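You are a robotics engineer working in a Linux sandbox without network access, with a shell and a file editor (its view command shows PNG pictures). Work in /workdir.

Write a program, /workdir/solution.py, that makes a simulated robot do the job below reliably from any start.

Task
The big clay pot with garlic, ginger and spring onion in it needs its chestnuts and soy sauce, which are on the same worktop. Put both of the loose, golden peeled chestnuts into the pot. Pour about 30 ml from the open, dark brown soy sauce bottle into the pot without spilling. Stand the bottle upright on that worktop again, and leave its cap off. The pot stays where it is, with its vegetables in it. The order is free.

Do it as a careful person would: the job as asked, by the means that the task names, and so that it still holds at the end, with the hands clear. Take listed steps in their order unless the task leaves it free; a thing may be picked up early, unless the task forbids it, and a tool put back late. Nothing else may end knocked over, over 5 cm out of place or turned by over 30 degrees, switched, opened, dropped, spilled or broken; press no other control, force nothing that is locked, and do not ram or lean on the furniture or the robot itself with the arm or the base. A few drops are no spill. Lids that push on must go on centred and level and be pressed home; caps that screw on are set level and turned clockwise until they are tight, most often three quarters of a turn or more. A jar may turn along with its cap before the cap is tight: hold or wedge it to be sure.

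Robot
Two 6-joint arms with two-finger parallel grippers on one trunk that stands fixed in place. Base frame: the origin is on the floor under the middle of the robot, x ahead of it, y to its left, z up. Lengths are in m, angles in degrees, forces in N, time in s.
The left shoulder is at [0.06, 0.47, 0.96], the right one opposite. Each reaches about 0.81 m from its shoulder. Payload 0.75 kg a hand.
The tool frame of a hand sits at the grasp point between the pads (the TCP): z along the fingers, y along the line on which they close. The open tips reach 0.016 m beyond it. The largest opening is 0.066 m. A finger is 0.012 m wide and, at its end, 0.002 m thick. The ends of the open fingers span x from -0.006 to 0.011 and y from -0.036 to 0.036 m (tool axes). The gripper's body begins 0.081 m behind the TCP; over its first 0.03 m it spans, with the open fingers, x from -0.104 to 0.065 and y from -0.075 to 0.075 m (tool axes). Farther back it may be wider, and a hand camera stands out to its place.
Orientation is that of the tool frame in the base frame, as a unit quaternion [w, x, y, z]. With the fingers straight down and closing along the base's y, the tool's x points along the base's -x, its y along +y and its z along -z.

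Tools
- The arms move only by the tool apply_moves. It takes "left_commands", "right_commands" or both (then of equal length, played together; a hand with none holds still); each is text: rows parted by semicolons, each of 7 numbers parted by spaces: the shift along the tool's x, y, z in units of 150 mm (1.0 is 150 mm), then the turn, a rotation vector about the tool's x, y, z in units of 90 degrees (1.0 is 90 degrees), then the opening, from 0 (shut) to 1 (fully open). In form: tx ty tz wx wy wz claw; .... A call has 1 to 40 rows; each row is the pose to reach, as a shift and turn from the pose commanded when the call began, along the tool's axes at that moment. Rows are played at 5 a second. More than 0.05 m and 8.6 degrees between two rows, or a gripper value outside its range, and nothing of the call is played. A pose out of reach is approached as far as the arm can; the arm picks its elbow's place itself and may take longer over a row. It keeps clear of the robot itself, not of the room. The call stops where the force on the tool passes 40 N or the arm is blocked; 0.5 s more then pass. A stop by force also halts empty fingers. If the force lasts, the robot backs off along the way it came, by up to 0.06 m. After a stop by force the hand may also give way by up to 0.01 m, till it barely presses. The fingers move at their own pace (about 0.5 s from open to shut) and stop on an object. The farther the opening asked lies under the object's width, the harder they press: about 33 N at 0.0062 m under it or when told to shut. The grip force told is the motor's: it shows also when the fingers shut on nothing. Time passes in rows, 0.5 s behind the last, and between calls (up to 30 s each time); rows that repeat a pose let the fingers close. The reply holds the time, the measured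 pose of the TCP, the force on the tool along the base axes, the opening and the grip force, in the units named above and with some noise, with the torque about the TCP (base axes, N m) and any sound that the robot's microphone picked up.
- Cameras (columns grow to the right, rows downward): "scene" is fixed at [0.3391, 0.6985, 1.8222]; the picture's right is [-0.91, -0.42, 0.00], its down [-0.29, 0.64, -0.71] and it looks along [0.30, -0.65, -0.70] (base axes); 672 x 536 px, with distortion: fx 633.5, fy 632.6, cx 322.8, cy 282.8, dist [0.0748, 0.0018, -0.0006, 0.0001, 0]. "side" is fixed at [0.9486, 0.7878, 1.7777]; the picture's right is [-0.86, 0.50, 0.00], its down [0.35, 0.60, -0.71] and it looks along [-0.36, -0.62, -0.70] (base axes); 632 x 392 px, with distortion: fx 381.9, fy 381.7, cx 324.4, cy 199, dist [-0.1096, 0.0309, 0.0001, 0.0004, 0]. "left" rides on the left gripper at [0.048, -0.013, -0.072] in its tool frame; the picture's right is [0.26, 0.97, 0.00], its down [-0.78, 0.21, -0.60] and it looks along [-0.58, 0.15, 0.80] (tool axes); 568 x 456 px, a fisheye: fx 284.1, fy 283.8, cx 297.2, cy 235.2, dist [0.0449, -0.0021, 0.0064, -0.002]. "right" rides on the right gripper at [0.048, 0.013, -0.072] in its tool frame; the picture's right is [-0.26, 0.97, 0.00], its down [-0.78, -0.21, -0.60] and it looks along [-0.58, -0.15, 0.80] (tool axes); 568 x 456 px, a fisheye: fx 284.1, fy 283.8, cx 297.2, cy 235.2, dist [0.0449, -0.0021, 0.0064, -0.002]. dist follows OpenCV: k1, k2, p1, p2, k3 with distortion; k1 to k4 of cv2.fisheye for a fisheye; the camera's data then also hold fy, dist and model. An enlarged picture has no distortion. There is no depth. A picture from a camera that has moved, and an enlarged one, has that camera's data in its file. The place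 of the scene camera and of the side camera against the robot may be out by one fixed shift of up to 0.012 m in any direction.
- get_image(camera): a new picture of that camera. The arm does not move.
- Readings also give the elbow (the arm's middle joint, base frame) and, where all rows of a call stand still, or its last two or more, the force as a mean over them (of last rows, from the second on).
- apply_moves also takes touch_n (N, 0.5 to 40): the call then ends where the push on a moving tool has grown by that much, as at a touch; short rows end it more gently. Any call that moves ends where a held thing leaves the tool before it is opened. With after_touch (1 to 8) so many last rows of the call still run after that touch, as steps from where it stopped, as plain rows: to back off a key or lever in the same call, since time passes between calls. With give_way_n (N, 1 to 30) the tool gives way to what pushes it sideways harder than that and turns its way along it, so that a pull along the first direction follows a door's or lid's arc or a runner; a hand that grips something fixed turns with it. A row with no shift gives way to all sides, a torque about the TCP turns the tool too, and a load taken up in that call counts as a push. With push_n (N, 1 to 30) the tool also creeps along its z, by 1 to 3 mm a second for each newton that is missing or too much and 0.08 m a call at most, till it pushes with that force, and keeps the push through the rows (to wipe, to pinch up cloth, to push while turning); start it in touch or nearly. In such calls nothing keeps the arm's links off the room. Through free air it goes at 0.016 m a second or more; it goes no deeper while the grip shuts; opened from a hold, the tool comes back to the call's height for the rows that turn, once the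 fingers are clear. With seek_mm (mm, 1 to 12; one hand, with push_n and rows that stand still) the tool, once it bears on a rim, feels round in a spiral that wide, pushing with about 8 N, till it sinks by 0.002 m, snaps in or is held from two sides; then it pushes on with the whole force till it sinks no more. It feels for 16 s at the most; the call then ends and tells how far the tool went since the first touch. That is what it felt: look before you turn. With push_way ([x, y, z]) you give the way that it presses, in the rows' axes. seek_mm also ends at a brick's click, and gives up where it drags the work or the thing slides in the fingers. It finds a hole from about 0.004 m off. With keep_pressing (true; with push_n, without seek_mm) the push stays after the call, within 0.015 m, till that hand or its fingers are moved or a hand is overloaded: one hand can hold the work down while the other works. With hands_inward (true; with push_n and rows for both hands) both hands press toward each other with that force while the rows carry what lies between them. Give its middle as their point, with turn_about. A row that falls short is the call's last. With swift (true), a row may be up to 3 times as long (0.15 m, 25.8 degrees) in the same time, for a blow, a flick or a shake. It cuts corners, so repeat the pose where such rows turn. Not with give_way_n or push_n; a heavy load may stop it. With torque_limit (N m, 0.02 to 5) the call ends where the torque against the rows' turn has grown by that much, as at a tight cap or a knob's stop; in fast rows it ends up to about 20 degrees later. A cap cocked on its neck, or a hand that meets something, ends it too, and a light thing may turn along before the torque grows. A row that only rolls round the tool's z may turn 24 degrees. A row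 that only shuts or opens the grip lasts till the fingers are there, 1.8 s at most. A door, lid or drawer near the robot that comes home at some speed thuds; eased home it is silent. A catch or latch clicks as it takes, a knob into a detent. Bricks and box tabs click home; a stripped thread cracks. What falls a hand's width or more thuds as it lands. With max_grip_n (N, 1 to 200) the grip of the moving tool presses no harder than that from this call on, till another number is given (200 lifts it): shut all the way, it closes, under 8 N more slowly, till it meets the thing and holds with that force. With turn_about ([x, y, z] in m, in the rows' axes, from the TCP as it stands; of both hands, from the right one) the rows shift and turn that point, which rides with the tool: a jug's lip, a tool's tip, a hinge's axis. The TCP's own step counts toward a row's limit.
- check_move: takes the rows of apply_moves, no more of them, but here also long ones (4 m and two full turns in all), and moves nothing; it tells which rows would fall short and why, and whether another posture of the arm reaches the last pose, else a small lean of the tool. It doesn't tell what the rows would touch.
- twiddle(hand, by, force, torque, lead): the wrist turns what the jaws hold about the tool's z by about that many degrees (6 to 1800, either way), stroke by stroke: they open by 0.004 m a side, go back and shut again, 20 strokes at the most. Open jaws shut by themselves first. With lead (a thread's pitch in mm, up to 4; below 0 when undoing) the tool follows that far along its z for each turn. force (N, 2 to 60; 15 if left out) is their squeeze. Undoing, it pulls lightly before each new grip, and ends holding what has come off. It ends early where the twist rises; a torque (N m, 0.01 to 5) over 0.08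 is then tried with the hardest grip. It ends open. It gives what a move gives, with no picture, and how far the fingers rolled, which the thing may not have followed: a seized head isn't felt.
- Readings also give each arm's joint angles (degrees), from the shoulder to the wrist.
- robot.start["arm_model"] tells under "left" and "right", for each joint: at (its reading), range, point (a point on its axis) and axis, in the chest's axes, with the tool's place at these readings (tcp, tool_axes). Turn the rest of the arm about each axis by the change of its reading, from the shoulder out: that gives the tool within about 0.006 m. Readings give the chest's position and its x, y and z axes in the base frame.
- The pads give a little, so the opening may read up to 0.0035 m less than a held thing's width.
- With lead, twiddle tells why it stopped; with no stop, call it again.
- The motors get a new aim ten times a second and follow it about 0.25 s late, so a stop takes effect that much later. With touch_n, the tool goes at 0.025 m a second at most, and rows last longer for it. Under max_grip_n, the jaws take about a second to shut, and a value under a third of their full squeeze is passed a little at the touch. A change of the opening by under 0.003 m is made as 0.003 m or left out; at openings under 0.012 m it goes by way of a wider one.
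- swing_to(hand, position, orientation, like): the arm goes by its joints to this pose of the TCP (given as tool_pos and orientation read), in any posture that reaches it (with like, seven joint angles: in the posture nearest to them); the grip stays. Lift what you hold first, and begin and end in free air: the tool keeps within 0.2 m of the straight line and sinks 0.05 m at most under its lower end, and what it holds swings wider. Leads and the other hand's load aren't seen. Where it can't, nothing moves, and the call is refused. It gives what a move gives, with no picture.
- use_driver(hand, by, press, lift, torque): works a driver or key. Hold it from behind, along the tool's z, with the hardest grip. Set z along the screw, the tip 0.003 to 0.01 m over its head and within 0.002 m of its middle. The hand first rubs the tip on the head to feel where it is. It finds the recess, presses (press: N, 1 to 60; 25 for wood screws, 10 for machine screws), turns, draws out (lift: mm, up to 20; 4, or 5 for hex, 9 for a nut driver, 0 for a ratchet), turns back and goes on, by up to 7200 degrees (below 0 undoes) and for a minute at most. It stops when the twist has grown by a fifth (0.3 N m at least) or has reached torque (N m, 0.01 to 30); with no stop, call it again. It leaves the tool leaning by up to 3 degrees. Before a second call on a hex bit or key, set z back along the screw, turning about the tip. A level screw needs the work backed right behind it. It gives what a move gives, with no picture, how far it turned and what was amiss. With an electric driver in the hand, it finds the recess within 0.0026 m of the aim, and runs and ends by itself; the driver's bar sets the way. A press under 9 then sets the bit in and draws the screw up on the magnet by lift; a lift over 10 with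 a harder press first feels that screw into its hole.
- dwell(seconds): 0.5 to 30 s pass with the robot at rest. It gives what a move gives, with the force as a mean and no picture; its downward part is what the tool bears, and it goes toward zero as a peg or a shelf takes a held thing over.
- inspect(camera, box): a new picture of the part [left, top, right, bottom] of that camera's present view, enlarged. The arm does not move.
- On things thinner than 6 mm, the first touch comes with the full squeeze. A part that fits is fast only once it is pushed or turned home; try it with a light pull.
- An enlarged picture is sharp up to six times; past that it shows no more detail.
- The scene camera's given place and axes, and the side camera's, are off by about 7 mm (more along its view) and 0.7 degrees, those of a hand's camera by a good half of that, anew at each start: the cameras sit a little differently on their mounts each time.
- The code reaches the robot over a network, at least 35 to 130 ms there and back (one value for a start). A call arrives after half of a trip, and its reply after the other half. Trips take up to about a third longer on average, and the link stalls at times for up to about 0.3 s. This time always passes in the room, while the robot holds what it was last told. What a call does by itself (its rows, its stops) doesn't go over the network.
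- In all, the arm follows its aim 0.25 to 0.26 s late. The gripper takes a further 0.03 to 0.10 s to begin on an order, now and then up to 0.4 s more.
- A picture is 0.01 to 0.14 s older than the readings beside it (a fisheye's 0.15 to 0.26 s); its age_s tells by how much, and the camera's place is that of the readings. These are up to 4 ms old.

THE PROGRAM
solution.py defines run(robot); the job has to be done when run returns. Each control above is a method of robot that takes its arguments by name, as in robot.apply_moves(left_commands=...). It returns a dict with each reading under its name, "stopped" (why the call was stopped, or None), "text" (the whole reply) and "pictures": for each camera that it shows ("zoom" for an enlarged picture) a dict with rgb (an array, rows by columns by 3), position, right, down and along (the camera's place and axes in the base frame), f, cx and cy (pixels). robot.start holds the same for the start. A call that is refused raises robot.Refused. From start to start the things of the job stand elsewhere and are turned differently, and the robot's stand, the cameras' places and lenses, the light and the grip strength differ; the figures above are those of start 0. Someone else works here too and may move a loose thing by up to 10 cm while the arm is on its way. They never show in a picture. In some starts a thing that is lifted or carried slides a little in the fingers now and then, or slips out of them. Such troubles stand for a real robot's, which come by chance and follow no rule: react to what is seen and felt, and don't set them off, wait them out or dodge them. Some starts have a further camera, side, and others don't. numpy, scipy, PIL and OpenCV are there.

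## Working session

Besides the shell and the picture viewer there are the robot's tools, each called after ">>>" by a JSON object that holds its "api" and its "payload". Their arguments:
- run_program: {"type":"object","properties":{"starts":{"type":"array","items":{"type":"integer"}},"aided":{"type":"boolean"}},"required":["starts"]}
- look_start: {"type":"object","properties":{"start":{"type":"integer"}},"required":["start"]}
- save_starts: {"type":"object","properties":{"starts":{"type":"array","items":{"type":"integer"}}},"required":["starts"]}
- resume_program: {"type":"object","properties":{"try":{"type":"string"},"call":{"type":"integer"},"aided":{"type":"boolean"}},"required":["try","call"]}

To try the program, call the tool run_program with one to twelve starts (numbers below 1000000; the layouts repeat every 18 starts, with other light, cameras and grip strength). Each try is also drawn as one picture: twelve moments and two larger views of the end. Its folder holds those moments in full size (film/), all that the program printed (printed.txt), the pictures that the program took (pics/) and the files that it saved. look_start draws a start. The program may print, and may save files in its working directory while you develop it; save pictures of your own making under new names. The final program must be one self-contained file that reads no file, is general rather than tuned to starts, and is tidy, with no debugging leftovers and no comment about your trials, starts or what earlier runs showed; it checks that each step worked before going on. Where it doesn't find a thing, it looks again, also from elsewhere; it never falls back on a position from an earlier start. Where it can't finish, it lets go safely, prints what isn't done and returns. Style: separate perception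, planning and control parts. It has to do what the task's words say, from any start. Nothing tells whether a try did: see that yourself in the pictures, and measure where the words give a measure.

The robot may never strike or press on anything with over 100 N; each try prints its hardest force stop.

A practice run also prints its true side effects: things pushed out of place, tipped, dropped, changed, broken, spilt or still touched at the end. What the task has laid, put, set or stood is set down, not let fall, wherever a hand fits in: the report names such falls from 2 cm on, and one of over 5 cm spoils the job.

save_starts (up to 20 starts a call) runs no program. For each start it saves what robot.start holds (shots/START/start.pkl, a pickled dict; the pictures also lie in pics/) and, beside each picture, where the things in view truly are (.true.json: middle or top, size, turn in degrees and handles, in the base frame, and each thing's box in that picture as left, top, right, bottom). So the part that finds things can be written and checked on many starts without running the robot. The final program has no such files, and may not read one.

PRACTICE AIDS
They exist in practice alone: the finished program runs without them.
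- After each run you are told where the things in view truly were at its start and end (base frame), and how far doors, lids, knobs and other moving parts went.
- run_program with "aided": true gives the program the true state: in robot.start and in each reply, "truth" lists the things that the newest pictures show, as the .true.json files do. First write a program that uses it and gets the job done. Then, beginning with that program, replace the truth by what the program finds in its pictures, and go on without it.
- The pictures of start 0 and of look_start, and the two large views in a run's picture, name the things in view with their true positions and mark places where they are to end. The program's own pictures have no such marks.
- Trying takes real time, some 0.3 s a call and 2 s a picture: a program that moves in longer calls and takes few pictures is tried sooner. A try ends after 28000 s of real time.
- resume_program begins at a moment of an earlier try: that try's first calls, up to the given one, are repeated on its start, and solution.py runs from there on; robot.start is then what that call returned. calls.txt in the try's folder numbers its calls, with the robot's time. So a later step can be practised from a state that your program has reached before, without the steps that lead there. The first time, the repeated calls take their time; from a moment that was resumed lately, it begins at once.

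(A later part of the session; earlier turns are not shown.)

View /workdir/dev/v.png

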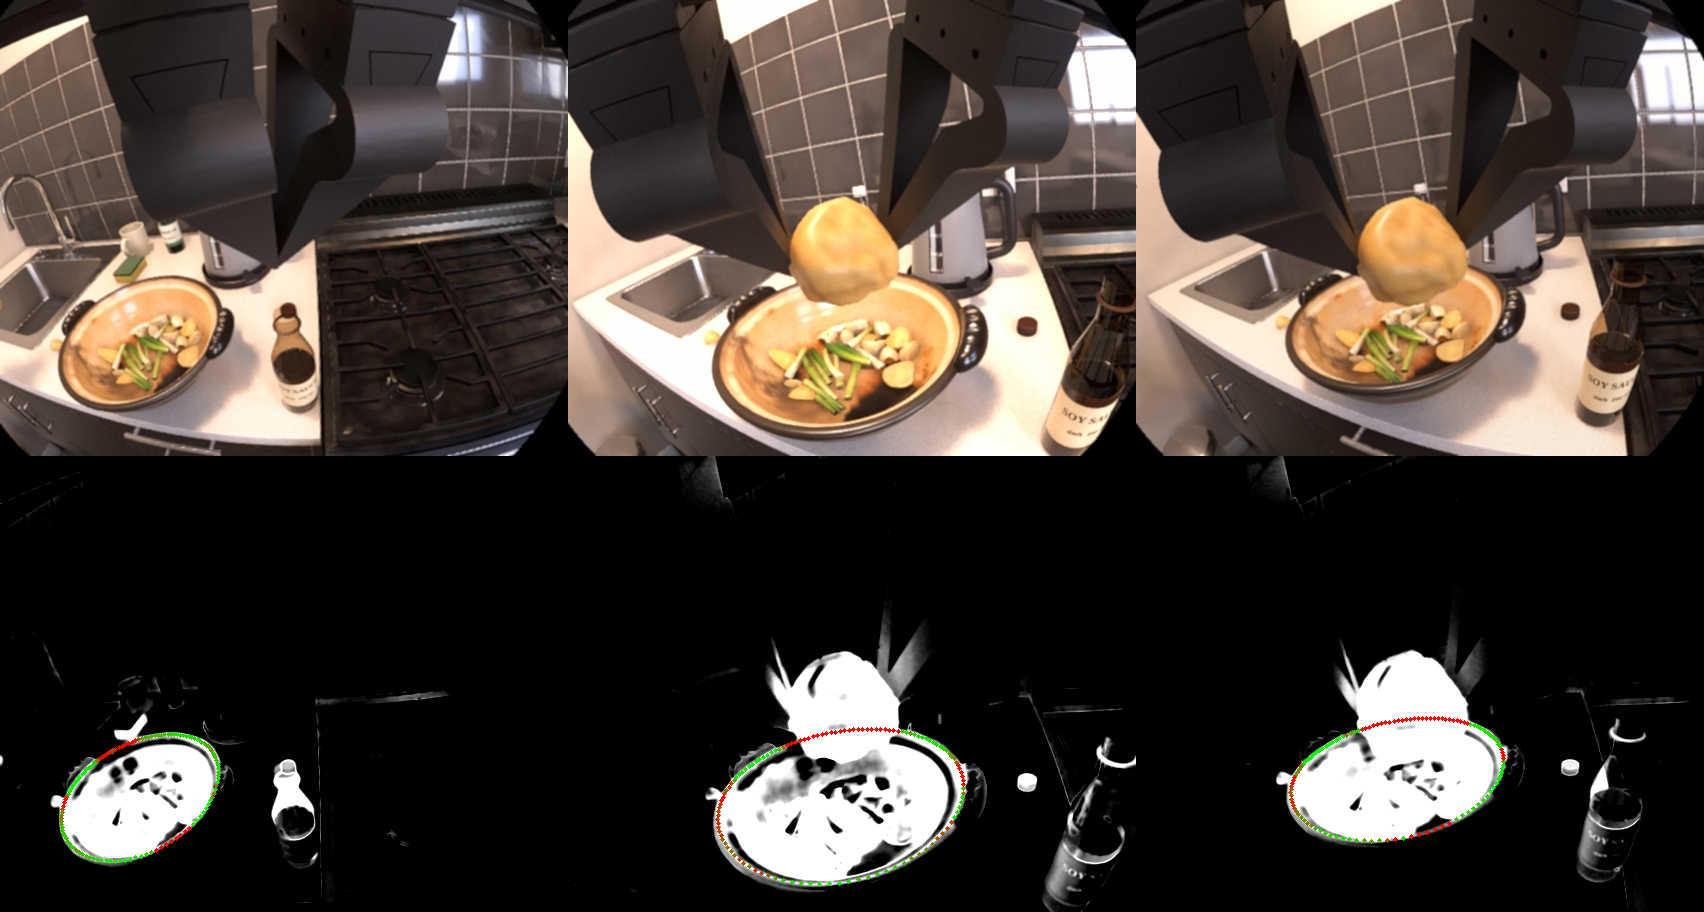

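```bash
cd /workdir && ls && wc -l src/*.py && cat mk.sh && cat src/0_geom.py src/1a_cam.py src/1b_fit.py
```

```text
dev
mk.sh
pics
runs
shots
solution.py
src
start0
  107 src/0_geom.py
   63 src/1a_cam.py
  148 src/1b_fit.py
  233 src/1c_find.py
   85 src/2_kin.py
  212 src/3_plan.py
  191 src/4_ctrl.py
  428 src/5_job.py
 1467 total
#!/bin/sh
# mk.sh [extra files]: builds solution.py
cd /workdir; cat src/*.py "$@" > solution.py; python3 -m py_compile solution.py && rm -rf __pycache__
"""Puts the two chestnuts into the clay pot and pours about 30 ml of soy sauce after them.

Lengths are in m, angles in degrees and volumes in ml.  The parts are geometry,
perception (pictures to places), planning (places to poses), control (poses to
moves) and the job, which ties them together and checks every step.
"""
import warnings
from collections import namedtuple

import cv2
import numpy as np
from scipy.optimize import least_squares
from scipy.spatial.transform import Rotation

# ======================================================================================
# Sizes of the things, and geometry
# ======================================================================================

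UP = np.array([0.0, 0.0, 1.0])
WORKTOP = 0.91
FULL_OPENING = 0.066

RIM_RADIUS, RIM_HEIGHT = 0.145, 0.095      # where the pot's pale inside meets its dark lip
NUT_HEIGHT = 0.011                         # of a chestnut's middle over what it lies on
BOTTLE_HEIGHT = 0.188
BOTTLE_WALL = np.array([[0.027, 0.005], [0.0269, 0.109], [0.0256, 0.116],
                        [0.0128, 0.1527], [0.0129, 0.186]])          # radius, height
LABEL_EDGES = (0.0293, 0.0873, 0.0984)
SAUCE_RADIUS = 0.0259


class Trouble(Exception):
    """A step did not work."""


def require(condition, complaint):
    if not condition:
        raise Trouble(complaint)


def unit(v):
    return v / np.linalg.norm(v, axis=-1, keepdims=True)


def turn(rotation_vector):
    return Rotation.from_rotvec(rotation_vector).as_matrix()


def turn_between(a, b):
    """The least rotation that takes direction a to direction b."""
    normal = np.cross(a, b)
    size = np.linalg.norm(normal) + 1e-12
    return turn(normal / size * np.arctan2(size, a @ b))


def angle_between(a, b):
    return np.degrees(np.arccos(np.clip(unit(a) @ unit(b), -1, 1)))


def across(axis, toward=(0.8, 0.6, 0.0)):
    """Two directions at right angles to an axis, the first as near to `toward` as may be."""
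    first = unit(toward - (axis @ toward) * axis)
    return first, np.cross(axis, first)


def heading(yaw):
    return np.array([np.cos(np.radians(yaw)), np.sin(np.radians(yaw)), 0.0])


def bearing(v):
    return np.degrees(np.arctan2(v[1], v[0]))


def at_height(p, z):
    return np.array([p[0], p[1], z])


def tool_axes(yaw, pitch, roll=0.0):
    """Axes of a tool that points toward `yaw`, `pitch` below level, camera underneath."""
    level = np.array([[0.0, 0.0, 1.0], [0.0, 1.0, 0.0], [-1.0, 0.0, 0.0]])
    return Rotation.from_euler("ZYX", [yaw, pitch, roll], degrees=True).as_matrix() @ level


class Pose(namedtuple("Pose", "p R")):
    """Place and axes of a tool."""

    def to_base(self, points):
        return self.p + np.asarray(points) @ self.R.T

    def to_tool(self, points):
        return (np.asarray(points) - self.p) @ self.R

    def shifted(self, shift):
        return Pose(self.p + shift, self.R)

    def backed(self, distance):
        return self.shifted(-distance * self.R[:, 2])


def pose_with(point, place, axes):
    """The pose with these axes that brings a point of the tool frame to a place."""
    return Pose(place - axes @ point, axes)


Body = namedtuple("Body", "foot axis")     # a round thing: middle of its foot, and its axis


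# ======================================================================================
# Perception
# ======================================================================================

class Camera:
    """A picture with the lens and the place that it was taken from."""

    def __init__(self, picture):
        self.rgb = np.asarray(picture["rgb"])
        self.size = np.array(self.rgb.shape[1::-1])
        self.position = np.array(picture["position"], float)
        axes = np.stack([picture["right"], picture["down"], picture["along"]], 1)
        self.axes = Rotation.from_matrix(axes).as_matrix()
        self.focal = np.array([picture["f"], picture.get("fy", picture["f"])], float)
        self.centre = np.array([picture["cx"], picture["cy"]], float)
        self.dist = np.array(picture.get("dist", np.zeros(5)), float)
        self.fisheye = picture.get("model") == "fisheye"

    def swing(self, pivot, rotation):
        self.position, self.axes = pivot + rotation @ (self.position - pivot), rotation @ self.axes

    def project(self, points):
        x, y, z = np.moveaxis((np.asarray(points, float) - self.position) @ self.axes, -1, 0)
        if self.fisheye:
            off = np.hypot(x, y) + 1e-12
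            angle = np.minimum(np.arctan2(off, z), 1.6)
            scale = angle * np.polyval(np.r_[self.dist[::-1], 1], angle ** 2) / off
            x, y = x * scale, y * scale
        else:
            k1, k2, p1, p2, k3 = self.dist
            x, y = x / np.maximum(z, 1e-3), y / np.maximum(z, 1e-3)
            r2 = np.minimum(x * x + y * y, 2.0)
            scale = 1 + r2 * (k1 + r2 * (k2 + r2 * k3))
            x, y = (x * scale + 2 * p1 * x * y + p2 * (r2 + 2 * x * x),
                    y * scale + 2 * p2 * x * y + p1 * (r2 + 2 * y * y))
        return np.stack([x, y], -1) * self.focal + self.centre

    def rays(self, pixels):
        lens = np.eye(3)
        lens[[0, 1], [0, 1]], lens[:2, 2] = self.focal, self.centre
        undistort = cv2.fisheye.undistortPoints if self.fisheye else cv2.undistortPoints
        flat = undistort(np.asarray(pixels, float).reshape(-1, 1, 2), lens, self.dist)[:, 0]
        return unit(np.c_[flat, np.ones(len(flat))] @ self.axes.T)

    def shows(self, pixels):
        return ((pixels > 2) & (pixels < self.size - 3)).all(-1)

    def box(self, points):
        pixels = self.project(points)
        low = np.clip(pixels.min(0), 0, self.size - 12)
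        high = np.clip(pixels.max(0), low + 12, self.size)
        return [int(v) for v in (*low, *high)]


def sample(image, pixels):
    """The image's values between pixels; zero outside it."""
    flat = np.asarray(pixels, np.float32).reshape(-1, 2)
    sheet = np.pad(flat, ((0, -len(flat) % 1024), (0, 0))).reshape(-1, 1024, 2)
    values = cv2.remap(image, sheet, None, cv2.INTER_LINEAR, borderMode=cv2.BORDER_CONSTANT)
    channels = image.shape[2:]
    return values.reshape((-1,) + channels)[:len(flat)].reshape(pixels.shape[:-1] + channels)


def log_colour(camera, blur):
    return cv2.GaussianBlur(np.log(camera.rgb.astype(np.float32) + 8), (0, 0), blur)


def gradients(image):
    return [cv2.Sobel(image, -1, dx, 1 - dx, ksize=1) / 2 for dx in (1, 0)]


def orange(camera):
    """From 0 to 1: how much a pixel has the colour of a chestnut or of the pot's inside."""
    colour = log_colour(camera, 0.8)
    warmth = colour[..., 0] - colour[..., 2]
    bright = colour[..., 0] - np.percentile(colour[..., 0], 97)
    return np.clip((warmth - 0.35) / 0.25, 0, 1) * np.clip((bright + 1.5) / 0.5, 0, 1)


class Edges:
    """Measures how well the points of an outline lie on edges that run their way."""

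    FAIR = 0.05                            # the slope of log colour that counts as half an edge
    LEAST_IN_VIEW = 0.7

    def __init__(self, camera):
        self.camera = camera
        gx, gy = gradients(log_colour(camera, 1.2))
        self.field = np.dstack([(gx * gx).sum(2), (gx * gy).sum(2), (gy * gy).sum(2)])

    def energy(self, pixels, normals):
        xx, xy, yy = np.moveaxis(sample(self.field, pixels), -1, 0)
        nx, ny = np.moveaxis(normals, -1, 0)
        along = xx * nx * nx + 2 * xy * nx * ny + yy * ny * ny
        return np.maximum(along - 4 * (xx + yy - along), 0)

    def lay(self, points, tangents):
        pixels = self.camera.project(points)
        way = unit(self.camera.project(points + tangents * 1e-4) - pixels + 1e-12)
        return pixels, np.stack([-way[..., 1], way[..., 0]], -1)

    def score(self, points, tangents):
        """From 0 to 1; a part of the outline may be out of view."""
        pixels, normals = self.lay(points, tangents)
        energy = self.energy(pixels, normals)
        in_view = np.maximum(self.camera.shows(pixels).mean(-1), self.LEAST_IN_VIEW)
        return (energy / (energy + self.FAIR ** 2)).mean(-1) / in_view

    def offsets(self, pixels, normals, reach):
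        """How far along each normal the nearest edge lies, and how sure that is."""
        steps = np.arange(-int(2.5 * reach) - 2, int(2.5 * reach) + 2.5, 0.5)
        energy = self.energy(pixels[:, None] + normals[:, None] * steps[:, None], normals[:, None])
        peak = (energy >= np.roll(energy, 1, 1)) & (energy > np.roll(energy, -1, 1))
        weight = peak * energy / (energy + self.FAIR ** 2) * np.exp(-(steps / reach) ** 2 / 2)
        total = weight.sum(1)
        return (weight * steps).sum(1) / (total + 1e-9), total / (total + 0.3)

    def fit(self, outline, spread, reaches):
        """The parameters, near zero by `spread`, that put outline(parameters) on the edges."""
        x, prior = np.zeros(len(spread)), np.diag(1 / np.array(spread) ** 2)
        for reach in np.repeat(reaches, 2):
            pixels, normals = self.lay(*outline(x))
            offset, weight = self.offsets(pixels, normals, reach)
            slope = np.stack([((self.camera.project(outline(x + dx)[0]) - pixels) * normals).sum(1)
                              for dx in np.eye(len(x)) * 1e-4], 1) / 1e-4
            weight = weight / (reach ** 2 + offset ** 2)
            x = x + np.linalg.solve(slope.T @ (slope * weight[:, None]) + prior,
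                                    slope.T @ (weight * offset) - prior @ x)
        return x, self.score(*outline(x))

    def fit_body(self, shape, body, lean, reaches=(4, 3, 2, 1.5, 1)):
        """Shifts and leans a round body till its outline fits; returns it with its score."""
        sideways = np.array(across(body.axis))

        def moved(x):
            axis = unit(body.axis + x[3:] @ sideways)
            return Body(body.foot + x[:3] + (body.axis - axis) * 0.09, axis)

        x, score = self.fit(lambda x: shape(moved(x), self.camera.position),
                            [0.02, 0.02, 0.02, lean, lean], reaches)
        return moved(x), score


class RimEdges(Edges):
    """Only edges that are orange on their inner side and dark on their outer side."""

    LEAST_IN_VIEW = 0.4

    def __init__(self, camera):
        self.camera, self.orange = camera, orange(camera)
        self.field = np.dstack(gradients(log_colour(camera, 1.2)[..., 0]))

    def energy(self, pixels, normals):
        fall = np.maximum(-(sample(self.field, pixels) * normals).sum(-1), 0)
        inside = np.maximum(*(sample(self.orange, pixels - normals * d) for d in (2, 5)))
        return (fall * inside * (1 - sample(self.orange, pixels + normals * 3))) ** 2


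def ring(body, radius, height, angles, eye):
    """Points and tangents of a circle round a body; angle 0 is the side that faces the eye."""
    front, side = across(body.axis, eye - body.foot)
    cos, sin = np.cos(np.radians(angles))[:, None], np.sin(np.radians(angles))[:, None]
    return (body.foot + height * body.axis + radius * (cos * front + sin * side),
            cos * side - sin * front)


def pot_outline(pot, eye):
    return ring(pot, RIM_RADIUS, RIM_HEIGHT, np.arange(0, 360, 3), eye)


def bottle_outline(bottle, eye):
    front, side = across(bottle.axis, eye - bottle.foot)
    distance, height = (eye - bottle.foot) @ front, (eye - bottle.foot) @ bottle.axis
    parts = [ring(bottle, 0.0269, 0.0025, np.linspace(-70, 70, 24), eye),
             ring(bottle, 0.0158, 0.171, np.linspace(-90, 90, 12), eye),
             ring(bottle, 0.0132, BOTTLE_HEIGHT, np.arange(0, 360, 24), eye)]
    parts += [ring(bottle, 0.0276, z, np.linspace(-50, 50, 10), eye) for z in LABEL_EDGES]
    for low, high, count in zip(BOTTLE_WALL, BOTTLE_WALL[1:], (36, 3, 16, 12)):
        radius, z = np.linspace(low, high, 2 * count + 1)[1::2].T[..., None]
        taper = (high[0] - low[0]) / (high[1] - low[1])
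        cos = np.clip((radius + taper * (height - z)) / distance, -1, 1)
        for sign in (-1, 1):
            out = cos * front + sign * np.sqrt(1 - cos ** 2) * side
            parts.append((bottle.foot + radius * out + z * bottle.axis, out * taper + bottle.axis))
    return tuple(np.vstack(part) for part in zip(*parts))


def find_pot(camera, leans=(0,)):
    """The pot's place and score; `leans` are the errors of the camera's pitch to allow for."""
    edges, cell = RimEdges(camera), 0.006
    grid = np.stack(np.meshgrid(np.arange(0.2, 1.3, cell), np.arange(-0.8, 0.8, cell),
                                [WORKTOP + RIM_HEIGHT], indexing="ij"), -1)[:, :, 0]
    beyond = np.hypot(*np.mgrid[-29:30, -29:30]) * cell - RIM_RADIUS
    kernel = (abs(beyond + 0.012) < 0.011) - 1.0 * (abs(beyond - 0.014) < 0.011)
    found = []
    for lean in leans:
        tilt = turn(unit(np.cross(camera.axes[:, 2], UP)) * np.radians(lean))
        plane = camera.position + (grid - camera.position) @ tilt.T
        votes = cv2.filter2D(sample(edges.orange, camera.project(plane)), -1, kernel)
        centre = plane.reshape(-1, 3)[votes.argmax()]
        guess = Body(centre - tilt[:, 2] * RIM_HEIGHT, tilt[:, 2])
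        found.append(edges.fit_body(pot_outline, guess, 0.06 if len(leans) > 1 else 0.005,
                                    (8, 6, 4, 3, 2, 1.5, 1)))
    return max(found, key=lambda item: item[1])


def refind_pot(camera, pot):
    """The pot near where it is thought to be, with its score."""
    return RimEdges(camera).fit_body(pot_outline, pot, 0.02, (14, 10, 8, 6, 4, 3, 2, 1.5, 1))
```

```bash
cd /workdir && cat src/1c_find.py
```

```text
def best_bottle(edges, guesses, shifts, keep):
    """Tries a bottle at every guess moved by every shift, and fits the best few."""
    tried = []
    for guess in guesses:
        points, tangents = bottle_outline(guess, edges.camera.position)
        scores = edges.score(points[::2] + shifts[:, None], tangents[::2])
        tried += [(score, guess.foot + shift, guess.axis) for score, shift in zip(scores, shifts)]
    fits, used = [], []
    for _, foot, axis in sorted(tried, key=lambda item: -item[0]):
        if all(np.linalg.norm(foot - other) > 0.012 for other in used):
            used.append(foot)
            fits.append(edges.fit_body(bottle_outline, Body(foot, axis), 0.08, (6, 4, 3, 2, 1.5, 1)))
        if len(fits) == keep:
            break
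    return max(fits, key=lambda item: item[1])


def find_bottle(camera, feet, tile):
    """The bottle that stands within the square tiles round the given feet, with its score."""
    steps = np.arange(-tile / 2, tile / 2, 0.004)
    shifts = np.array([[x, y, 0] for x in steps for y in steps])
    return best_bottle(Edges(camera), [Body(foot, UP) for foot in feet], shifts, 6)


def refind_bottle(camera, bottle, span):
    """The bottle within about `span` of where it is thought to be, with its score."""
    sight = bottle.foot + bottle.axis * 0.09 - camera.position
    ways = np.array([*across(unit(sight), bottle.axis), unit(sight)])
    steps = np.arange(-span, span + 1e-6, max(np.linalg.norm(sight) / 110, span / 14))
    shifts = np.array([[a, b, c] for a in steps for b in steps for c in (-span / 2, 0, span / 2)])
    return best_bottle(Edges(camera), [bottle], shifts @ ways, 4)


def refind_held(camera, pose, held):
    """The bottle in the hand (tool frame), which may have slid or swung between the pads."""
    edges, found = Edges(camera), []
    pinch = held.foot + held.axis * grip_height(held)
    heights = np.arange(0.04, 0.15, 0.0025)
    for angle in np.radians(np.arange(-27, 28, 3)):
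        axis = turn([0, angle, 0]) @ held.axis
        for height in heights:
            found.append(Body(pose.to_base(pinch - axis * height), pose.R @ axis))
    shifts = np.outer([-0.008, -0.004, 0, 0.004, 0.008], pose.R[:, 2])
    bottle, score = best_bottle(edges, found, shifts, 4)
    return Body(pose.to_tool(bottle.foot), pose.R.T @ bottle.axis), score


def grip_height(held):
    """How far over its foot a bottle is held."""
    return -held.foot @ held.axis


def bottle_corners(bottle, eye):
    side = across(bottle.axis, eye - bottle.foot)[1]
    return [bottle.foot + bottle.axis * z + side * y + np.cross(side, bottle.axis) * x
            for z, reach in ((-0.005, 0.035), (0.11, 0.04), (BOTTLE_HEIGHT, 0.022))
            for x in (-reach, reach) for y in (-reach, reach)]


def sauce_level(camera, bottle):
    """The sauce's height in a bottle seen steeply from above, by the far edge of its surface."""
    eye, step = camera.position, 0.0002
    heights = np.arange(0.03, 0.0955, step)
    wall = (ring(bottle, SAUCE_RADIUS, 0, np.linspace(115, 245, 53), eye)[0]
            + heights[:, None, None] * bottle.axis)
    red = log_colour(camera, 0.8)[..., 0]
    above, below = (sum(sample(red, camera.project(wall + bottle.axis * sign * d))
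                        for d in (0.0005, 0.001)) / 2 for sign in (1, -1))
    # The label may hide a point whose line of sight leaves the bottle below the label's top.
    sight, outward = unit(eye - wall), wall[0] - bottle.foot - heights[0] * bottle.axis
    rise = sight @ bottle.axis
    chord = -2 * (sight * outward).sum(-1) / (1 - rise ** 2)
    open_to_view = heights[:, None] + chord * rise > LABEL_EDGES[-1] + 0.002
    scores = ((np.tanh((above - below) / 0.7) * open_to_view).sum(1)
              / np.maximum(open_to_view.sum(1), 25))
    if scores.max() < 0.2:
        return None
    first = np.argmax(scores > 0.6 * scores.max())
    return heights[first + scores[first:first + 12].argmax()]


def finger_outline(pose, width):
    """The edges of the two fingertips that a hand's camera sees against the room."""
    edges = (([-0.0023, 0, 0.016], [0.0073, 0, 0.016], 6),
             ([-0.0023, 0, 0.016], [-0.0092, 0, -0.024], 12),
             ([0.0073, 0.0018, 0.016], [0.0171, 0.0145, -0.024], 12))
    points, tangents = [], []
    for sign in (-1, 1):
        for start, end, count in edges:
            line = (np.linspace(start, end, 2 * count + 1)[1::2] + [0, width / 2, 0]) * [1, sign, 1]
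            points.append(line)
            tangents.append(np.tile(unit(line[-1] - line[0]), (count, 1)))
    return pose.to_base(np.vstack(points)), np.vstack(tangents) @ pose.R.T


def mount_error(camera, pose, width):
    """How far a hand's camera sits from its given place (tool axes), with the score."""
    edges, (points, tangents) = Edges(camera), finger_outline(pose, width)
    shifts = np.mgrid[-9:10, -9:10, -10:11:2].reshape(3, -1).T * 0.001
    rough = shifts[edges.score(points - (shifts @ pose.R.T)[:, None], tangents).argmax()]
    fine, score = edges.fit(lambda x: (points - pose.R @ (rough + x), tangents),
                            [0.004] * 3, (3, 2, 1.5))
    return rough + fine, score


Blob = namedtuple("Blob", "ray radii clean")   # radii in radians, the smaller first


def split_touching(mask):
    """Parts a mask of round things that touch, by the largest discs that fit into it."""
    depth = cv2.distanceTransform(mask, cv2.DIST_L2, 5)
    pixels, depths = np.c_[columns, rows], depth[rows, columns]
    best = depths.argmax()
    beyond = np.linalg.norm(pixels - pixels[best], axis=1) - depths[best]
    second = np.where(beyond > 0.45 * depths[best], depths, 0).argmax()
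    waist = sample(depth, np.linspace(pixels[best], pixels[second], 20)).min()
    if depths[second] < 0.55 * depths[best] or waist > 0.9 * depths[second] - 1:
        return [pixels]
    nearer = beyond < np.linalg.norm(pixels - pixels[second], axis=1) - depths[second]
    return [pixels[nearer], pixels[~nearer]]


def golden_blobs(camera):
    """Roundish golden patches; a `clean` one has the colour and the pale surround of a chestnut."""
    colour = log_colour(camera, 0.8)
    warmth, redness = colour[..., 0] - colour[..., 2], colour[..., 0] - colour[..., 1]
    bright = colour[..., 0] - np.percentile(colour[..., 0], 97)
    pale = (bright > -0.7) & (colour[..., 0] < 5.5)
    pale &= warmth <= np.percentile(warmth[pale], 50)
    warmth, redness = warmth - np.median(warmth[pale]), redness - np.median(redness[pale])
    glare = colour[..., 0] > np.log(253)   # where red is cut off, the colours read paler
    mask = np.where(glare, warmth > 0.17, (warmth > 0.31) & (redness > 0.04) & (bright > -1.5))
    mask = cv2.morphologyEx(mask.astype(np.uint8), cv2.MORPH_OPEN, np.ones((3, 3), np.uint8))
    golden = glare | ((warmth > 0.42) & (redness > 0.1) & (redness < 0.36) & (bright > -1.0))
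    bare = (warmth < 0.25) & (redness > -0.12) & (bright > -1.0)
    blobs = []
    for contour in cv2.findContours(mask, cv2.RETR_EXTERNAL, cv2.CHAIN_APPROX_NONE)[0]:
        if len(contour) < 12 or not camera.shows(contour[:, 0]).all():
            continue
        whole = cv2.drawContours(np.zeros_like(mask), [contour], 0, 1, cv2.FILLED)
        surround = (cv2.dilate(whole, np.ones((9, 9), np.uint8))
                    > cv2.dilate(whole, np.ones((5, 5), np.uint8)))
        for part in split_touching(whole):
            hull = cv2.fillConvexPoly(np.zeros_like(mask), cv2.convexHull(part), 1) > 0
            if len(part) < 12 or mask[hull].mean() < 0.8:
                continue
            rays = camera.rays(np.argwhere(hull)[:, ::-1])
            radii = 2 * np.sqrt(np.abs(np.linalg.eigvalsh(np.cov(rays.T))[1:]))
            radii -= 0.7 / camera.focal[0]     # blur widens a patch
            clean = golden[hull].mean() > 0.5 and bare[surround].mean() > 0.65
            if radii[0] > 0.55 * radii[1]:
                blobs.append(Blob(unit(rays.mean(0)), radii, clean))
    return blobs


def find_nuts(camera, pot):
    """The chestnuts that lie on the worktop that the pot stands on."""
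    nuts = []
    for blob in golden_blobs(camera):
        distance = (pot.foot[2] + NUT_HEIGHT - camera.position[2]) / min(blob.ray[2], -0.1)
        place, sizes = camera.position + distance * blob.ray, 2 * blob.radii * distance
        at_rim = camera.position + blob.ray * (distance - RIM_HEIGHT / max(-blob.ray[2], 0.1))
        if (blob.clean and sizes[0] > 0.018 and 0.024 < sizes[1] < 0.048
                and np.linalg.norm((at_rim - pot.foot)[:2]) > RIM_RADIUS
                and place[0] > pot.foot[0] - 0.17 and np.linalg.norm(place - pot.foot) < 0.55):
            nuts.append(place)
    return nuts


def nut_blob(camera, nut, gate):
    """The patch of a chestnut's size whose ray passes nearest to `nut`, if within `gate`."""
    sight = nut - camera.position
    distance = np.linalg.norm(sight)
    blobs = [(np.linalg.norm(blob.ray * distance - sight), blob) for blob in golden_blobs(camera)
             if 0.011 < blob.radii[1] * distance < 0.027]
    miss, blob = min(blobs, key=lambda item: item[0], default=(np.inf, None))
    return blob if miss < gate else None


def locate_nut(sightings, guess, doubt, radius, radius_doubt):
    """Middle and radius of a chestnut from (eye, blob) pairs; the last ray counts most."""
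    def misfit(x):
        errors = [(x[:3] - guess) / doubt, [(x[3] - radius) / radius_doubt]]
        for age, (eye, blob) in enumerate(reversed(sightings)):
            sight = x[:3] - eye
            errors.append((unit(sight) - blob.ray) / (0.012 if age else 0.002))
            errors.append([(blob.radii[1] * np.linalg.norm(sight) / x[3] - 1) / 0.025])
        return np.concatenate(errors)

    best = least_squares(misfit, np.r_[guess, radius], x_scale=0.01)
    return best.x[:3], best.x[3]


class StreamWatch:
    """Sees sauce fall, as small colourless patches before the pot's orange far wall."""

    def __init__(self, camera, pot, mouth):
        rows, columns = np.indices(camera.rgb.shape[:2])
        rays = camera.rays(np.c_[columns.ravel(), rows.ravel()]).reshape(*rows.shape, 3)
        toward = at_height(mouth - camera.position, 0)
        passing = camera.position + rays * (toward @ toward / (rays @ toward))[..., None]
        wall = np.zeros(rows.shape, np.uint8)
        band = [ring(pot, radius, height, angles, camera.position)[0] for radius, height, angles
                in ((RIM_RADIUS, RIM_HEIGHT, np.arange(100, 261, 5)),
                    (0.116, 0.045, np.arange(260, 99, -5)))]
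        cv2.fillPoly(wall, [camera.project(np.vstack(band)).astype(np.int32)], 1)
        self.pixel = 1000 * np.linalg.norm(toward) / camera.focal[0]     # mm, at the stream
        wall &= np.linalg.norm((passing - mouth)[..., :2], axis=-1) < 0.04
        wall &= orange(camera) > 0.5
        self.window = cv2.erode(wall, self.square(2.5)) > 0
        self.height = self.window.sum() * self.pixel ** 2 / 80           # mm of the stream in view
        self.past = [self.cover(camera)]

    def square(self, size):
        return np.ones((2 * round(size / self.pixel / 2) + 1,) * 2, np.uint8)

    def cover(self, camera):
        """From 0 to 1: how much of the colour round it a pixel has lost."""
        red, _, blue = cv2.split(cv2.LUT(camera.rgb, np.linspace(0, 1, 256, dtype=np.float32) ** 2.2))
        colour = cv2.GaussianBlur(np.maximum(red - blue, 0), (0, 0), 0.3 / self.pixel)
        wall = cv2.morphologyEx(cv2.GaussianBlur(colour, (0, 0), 0.6 / self.pixel),
                                cv2.MORPH_CLOSE, self.square(9))
        return 1 - colour / (wall + 1e-5)

    def thickness(self, camera):
        """How wide the falling drops would be as one unbroken stream, in mm."""
        cover = self.cover(camera)
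        fresh = cover > cv2.dilate(np.min(self.past, 0), self.square(1.2)) + 0.15
        self.past = self.past[-7:] + [cover]
        return (self.window & fresh).sum() * self.pixel ** 2 / self.height
```

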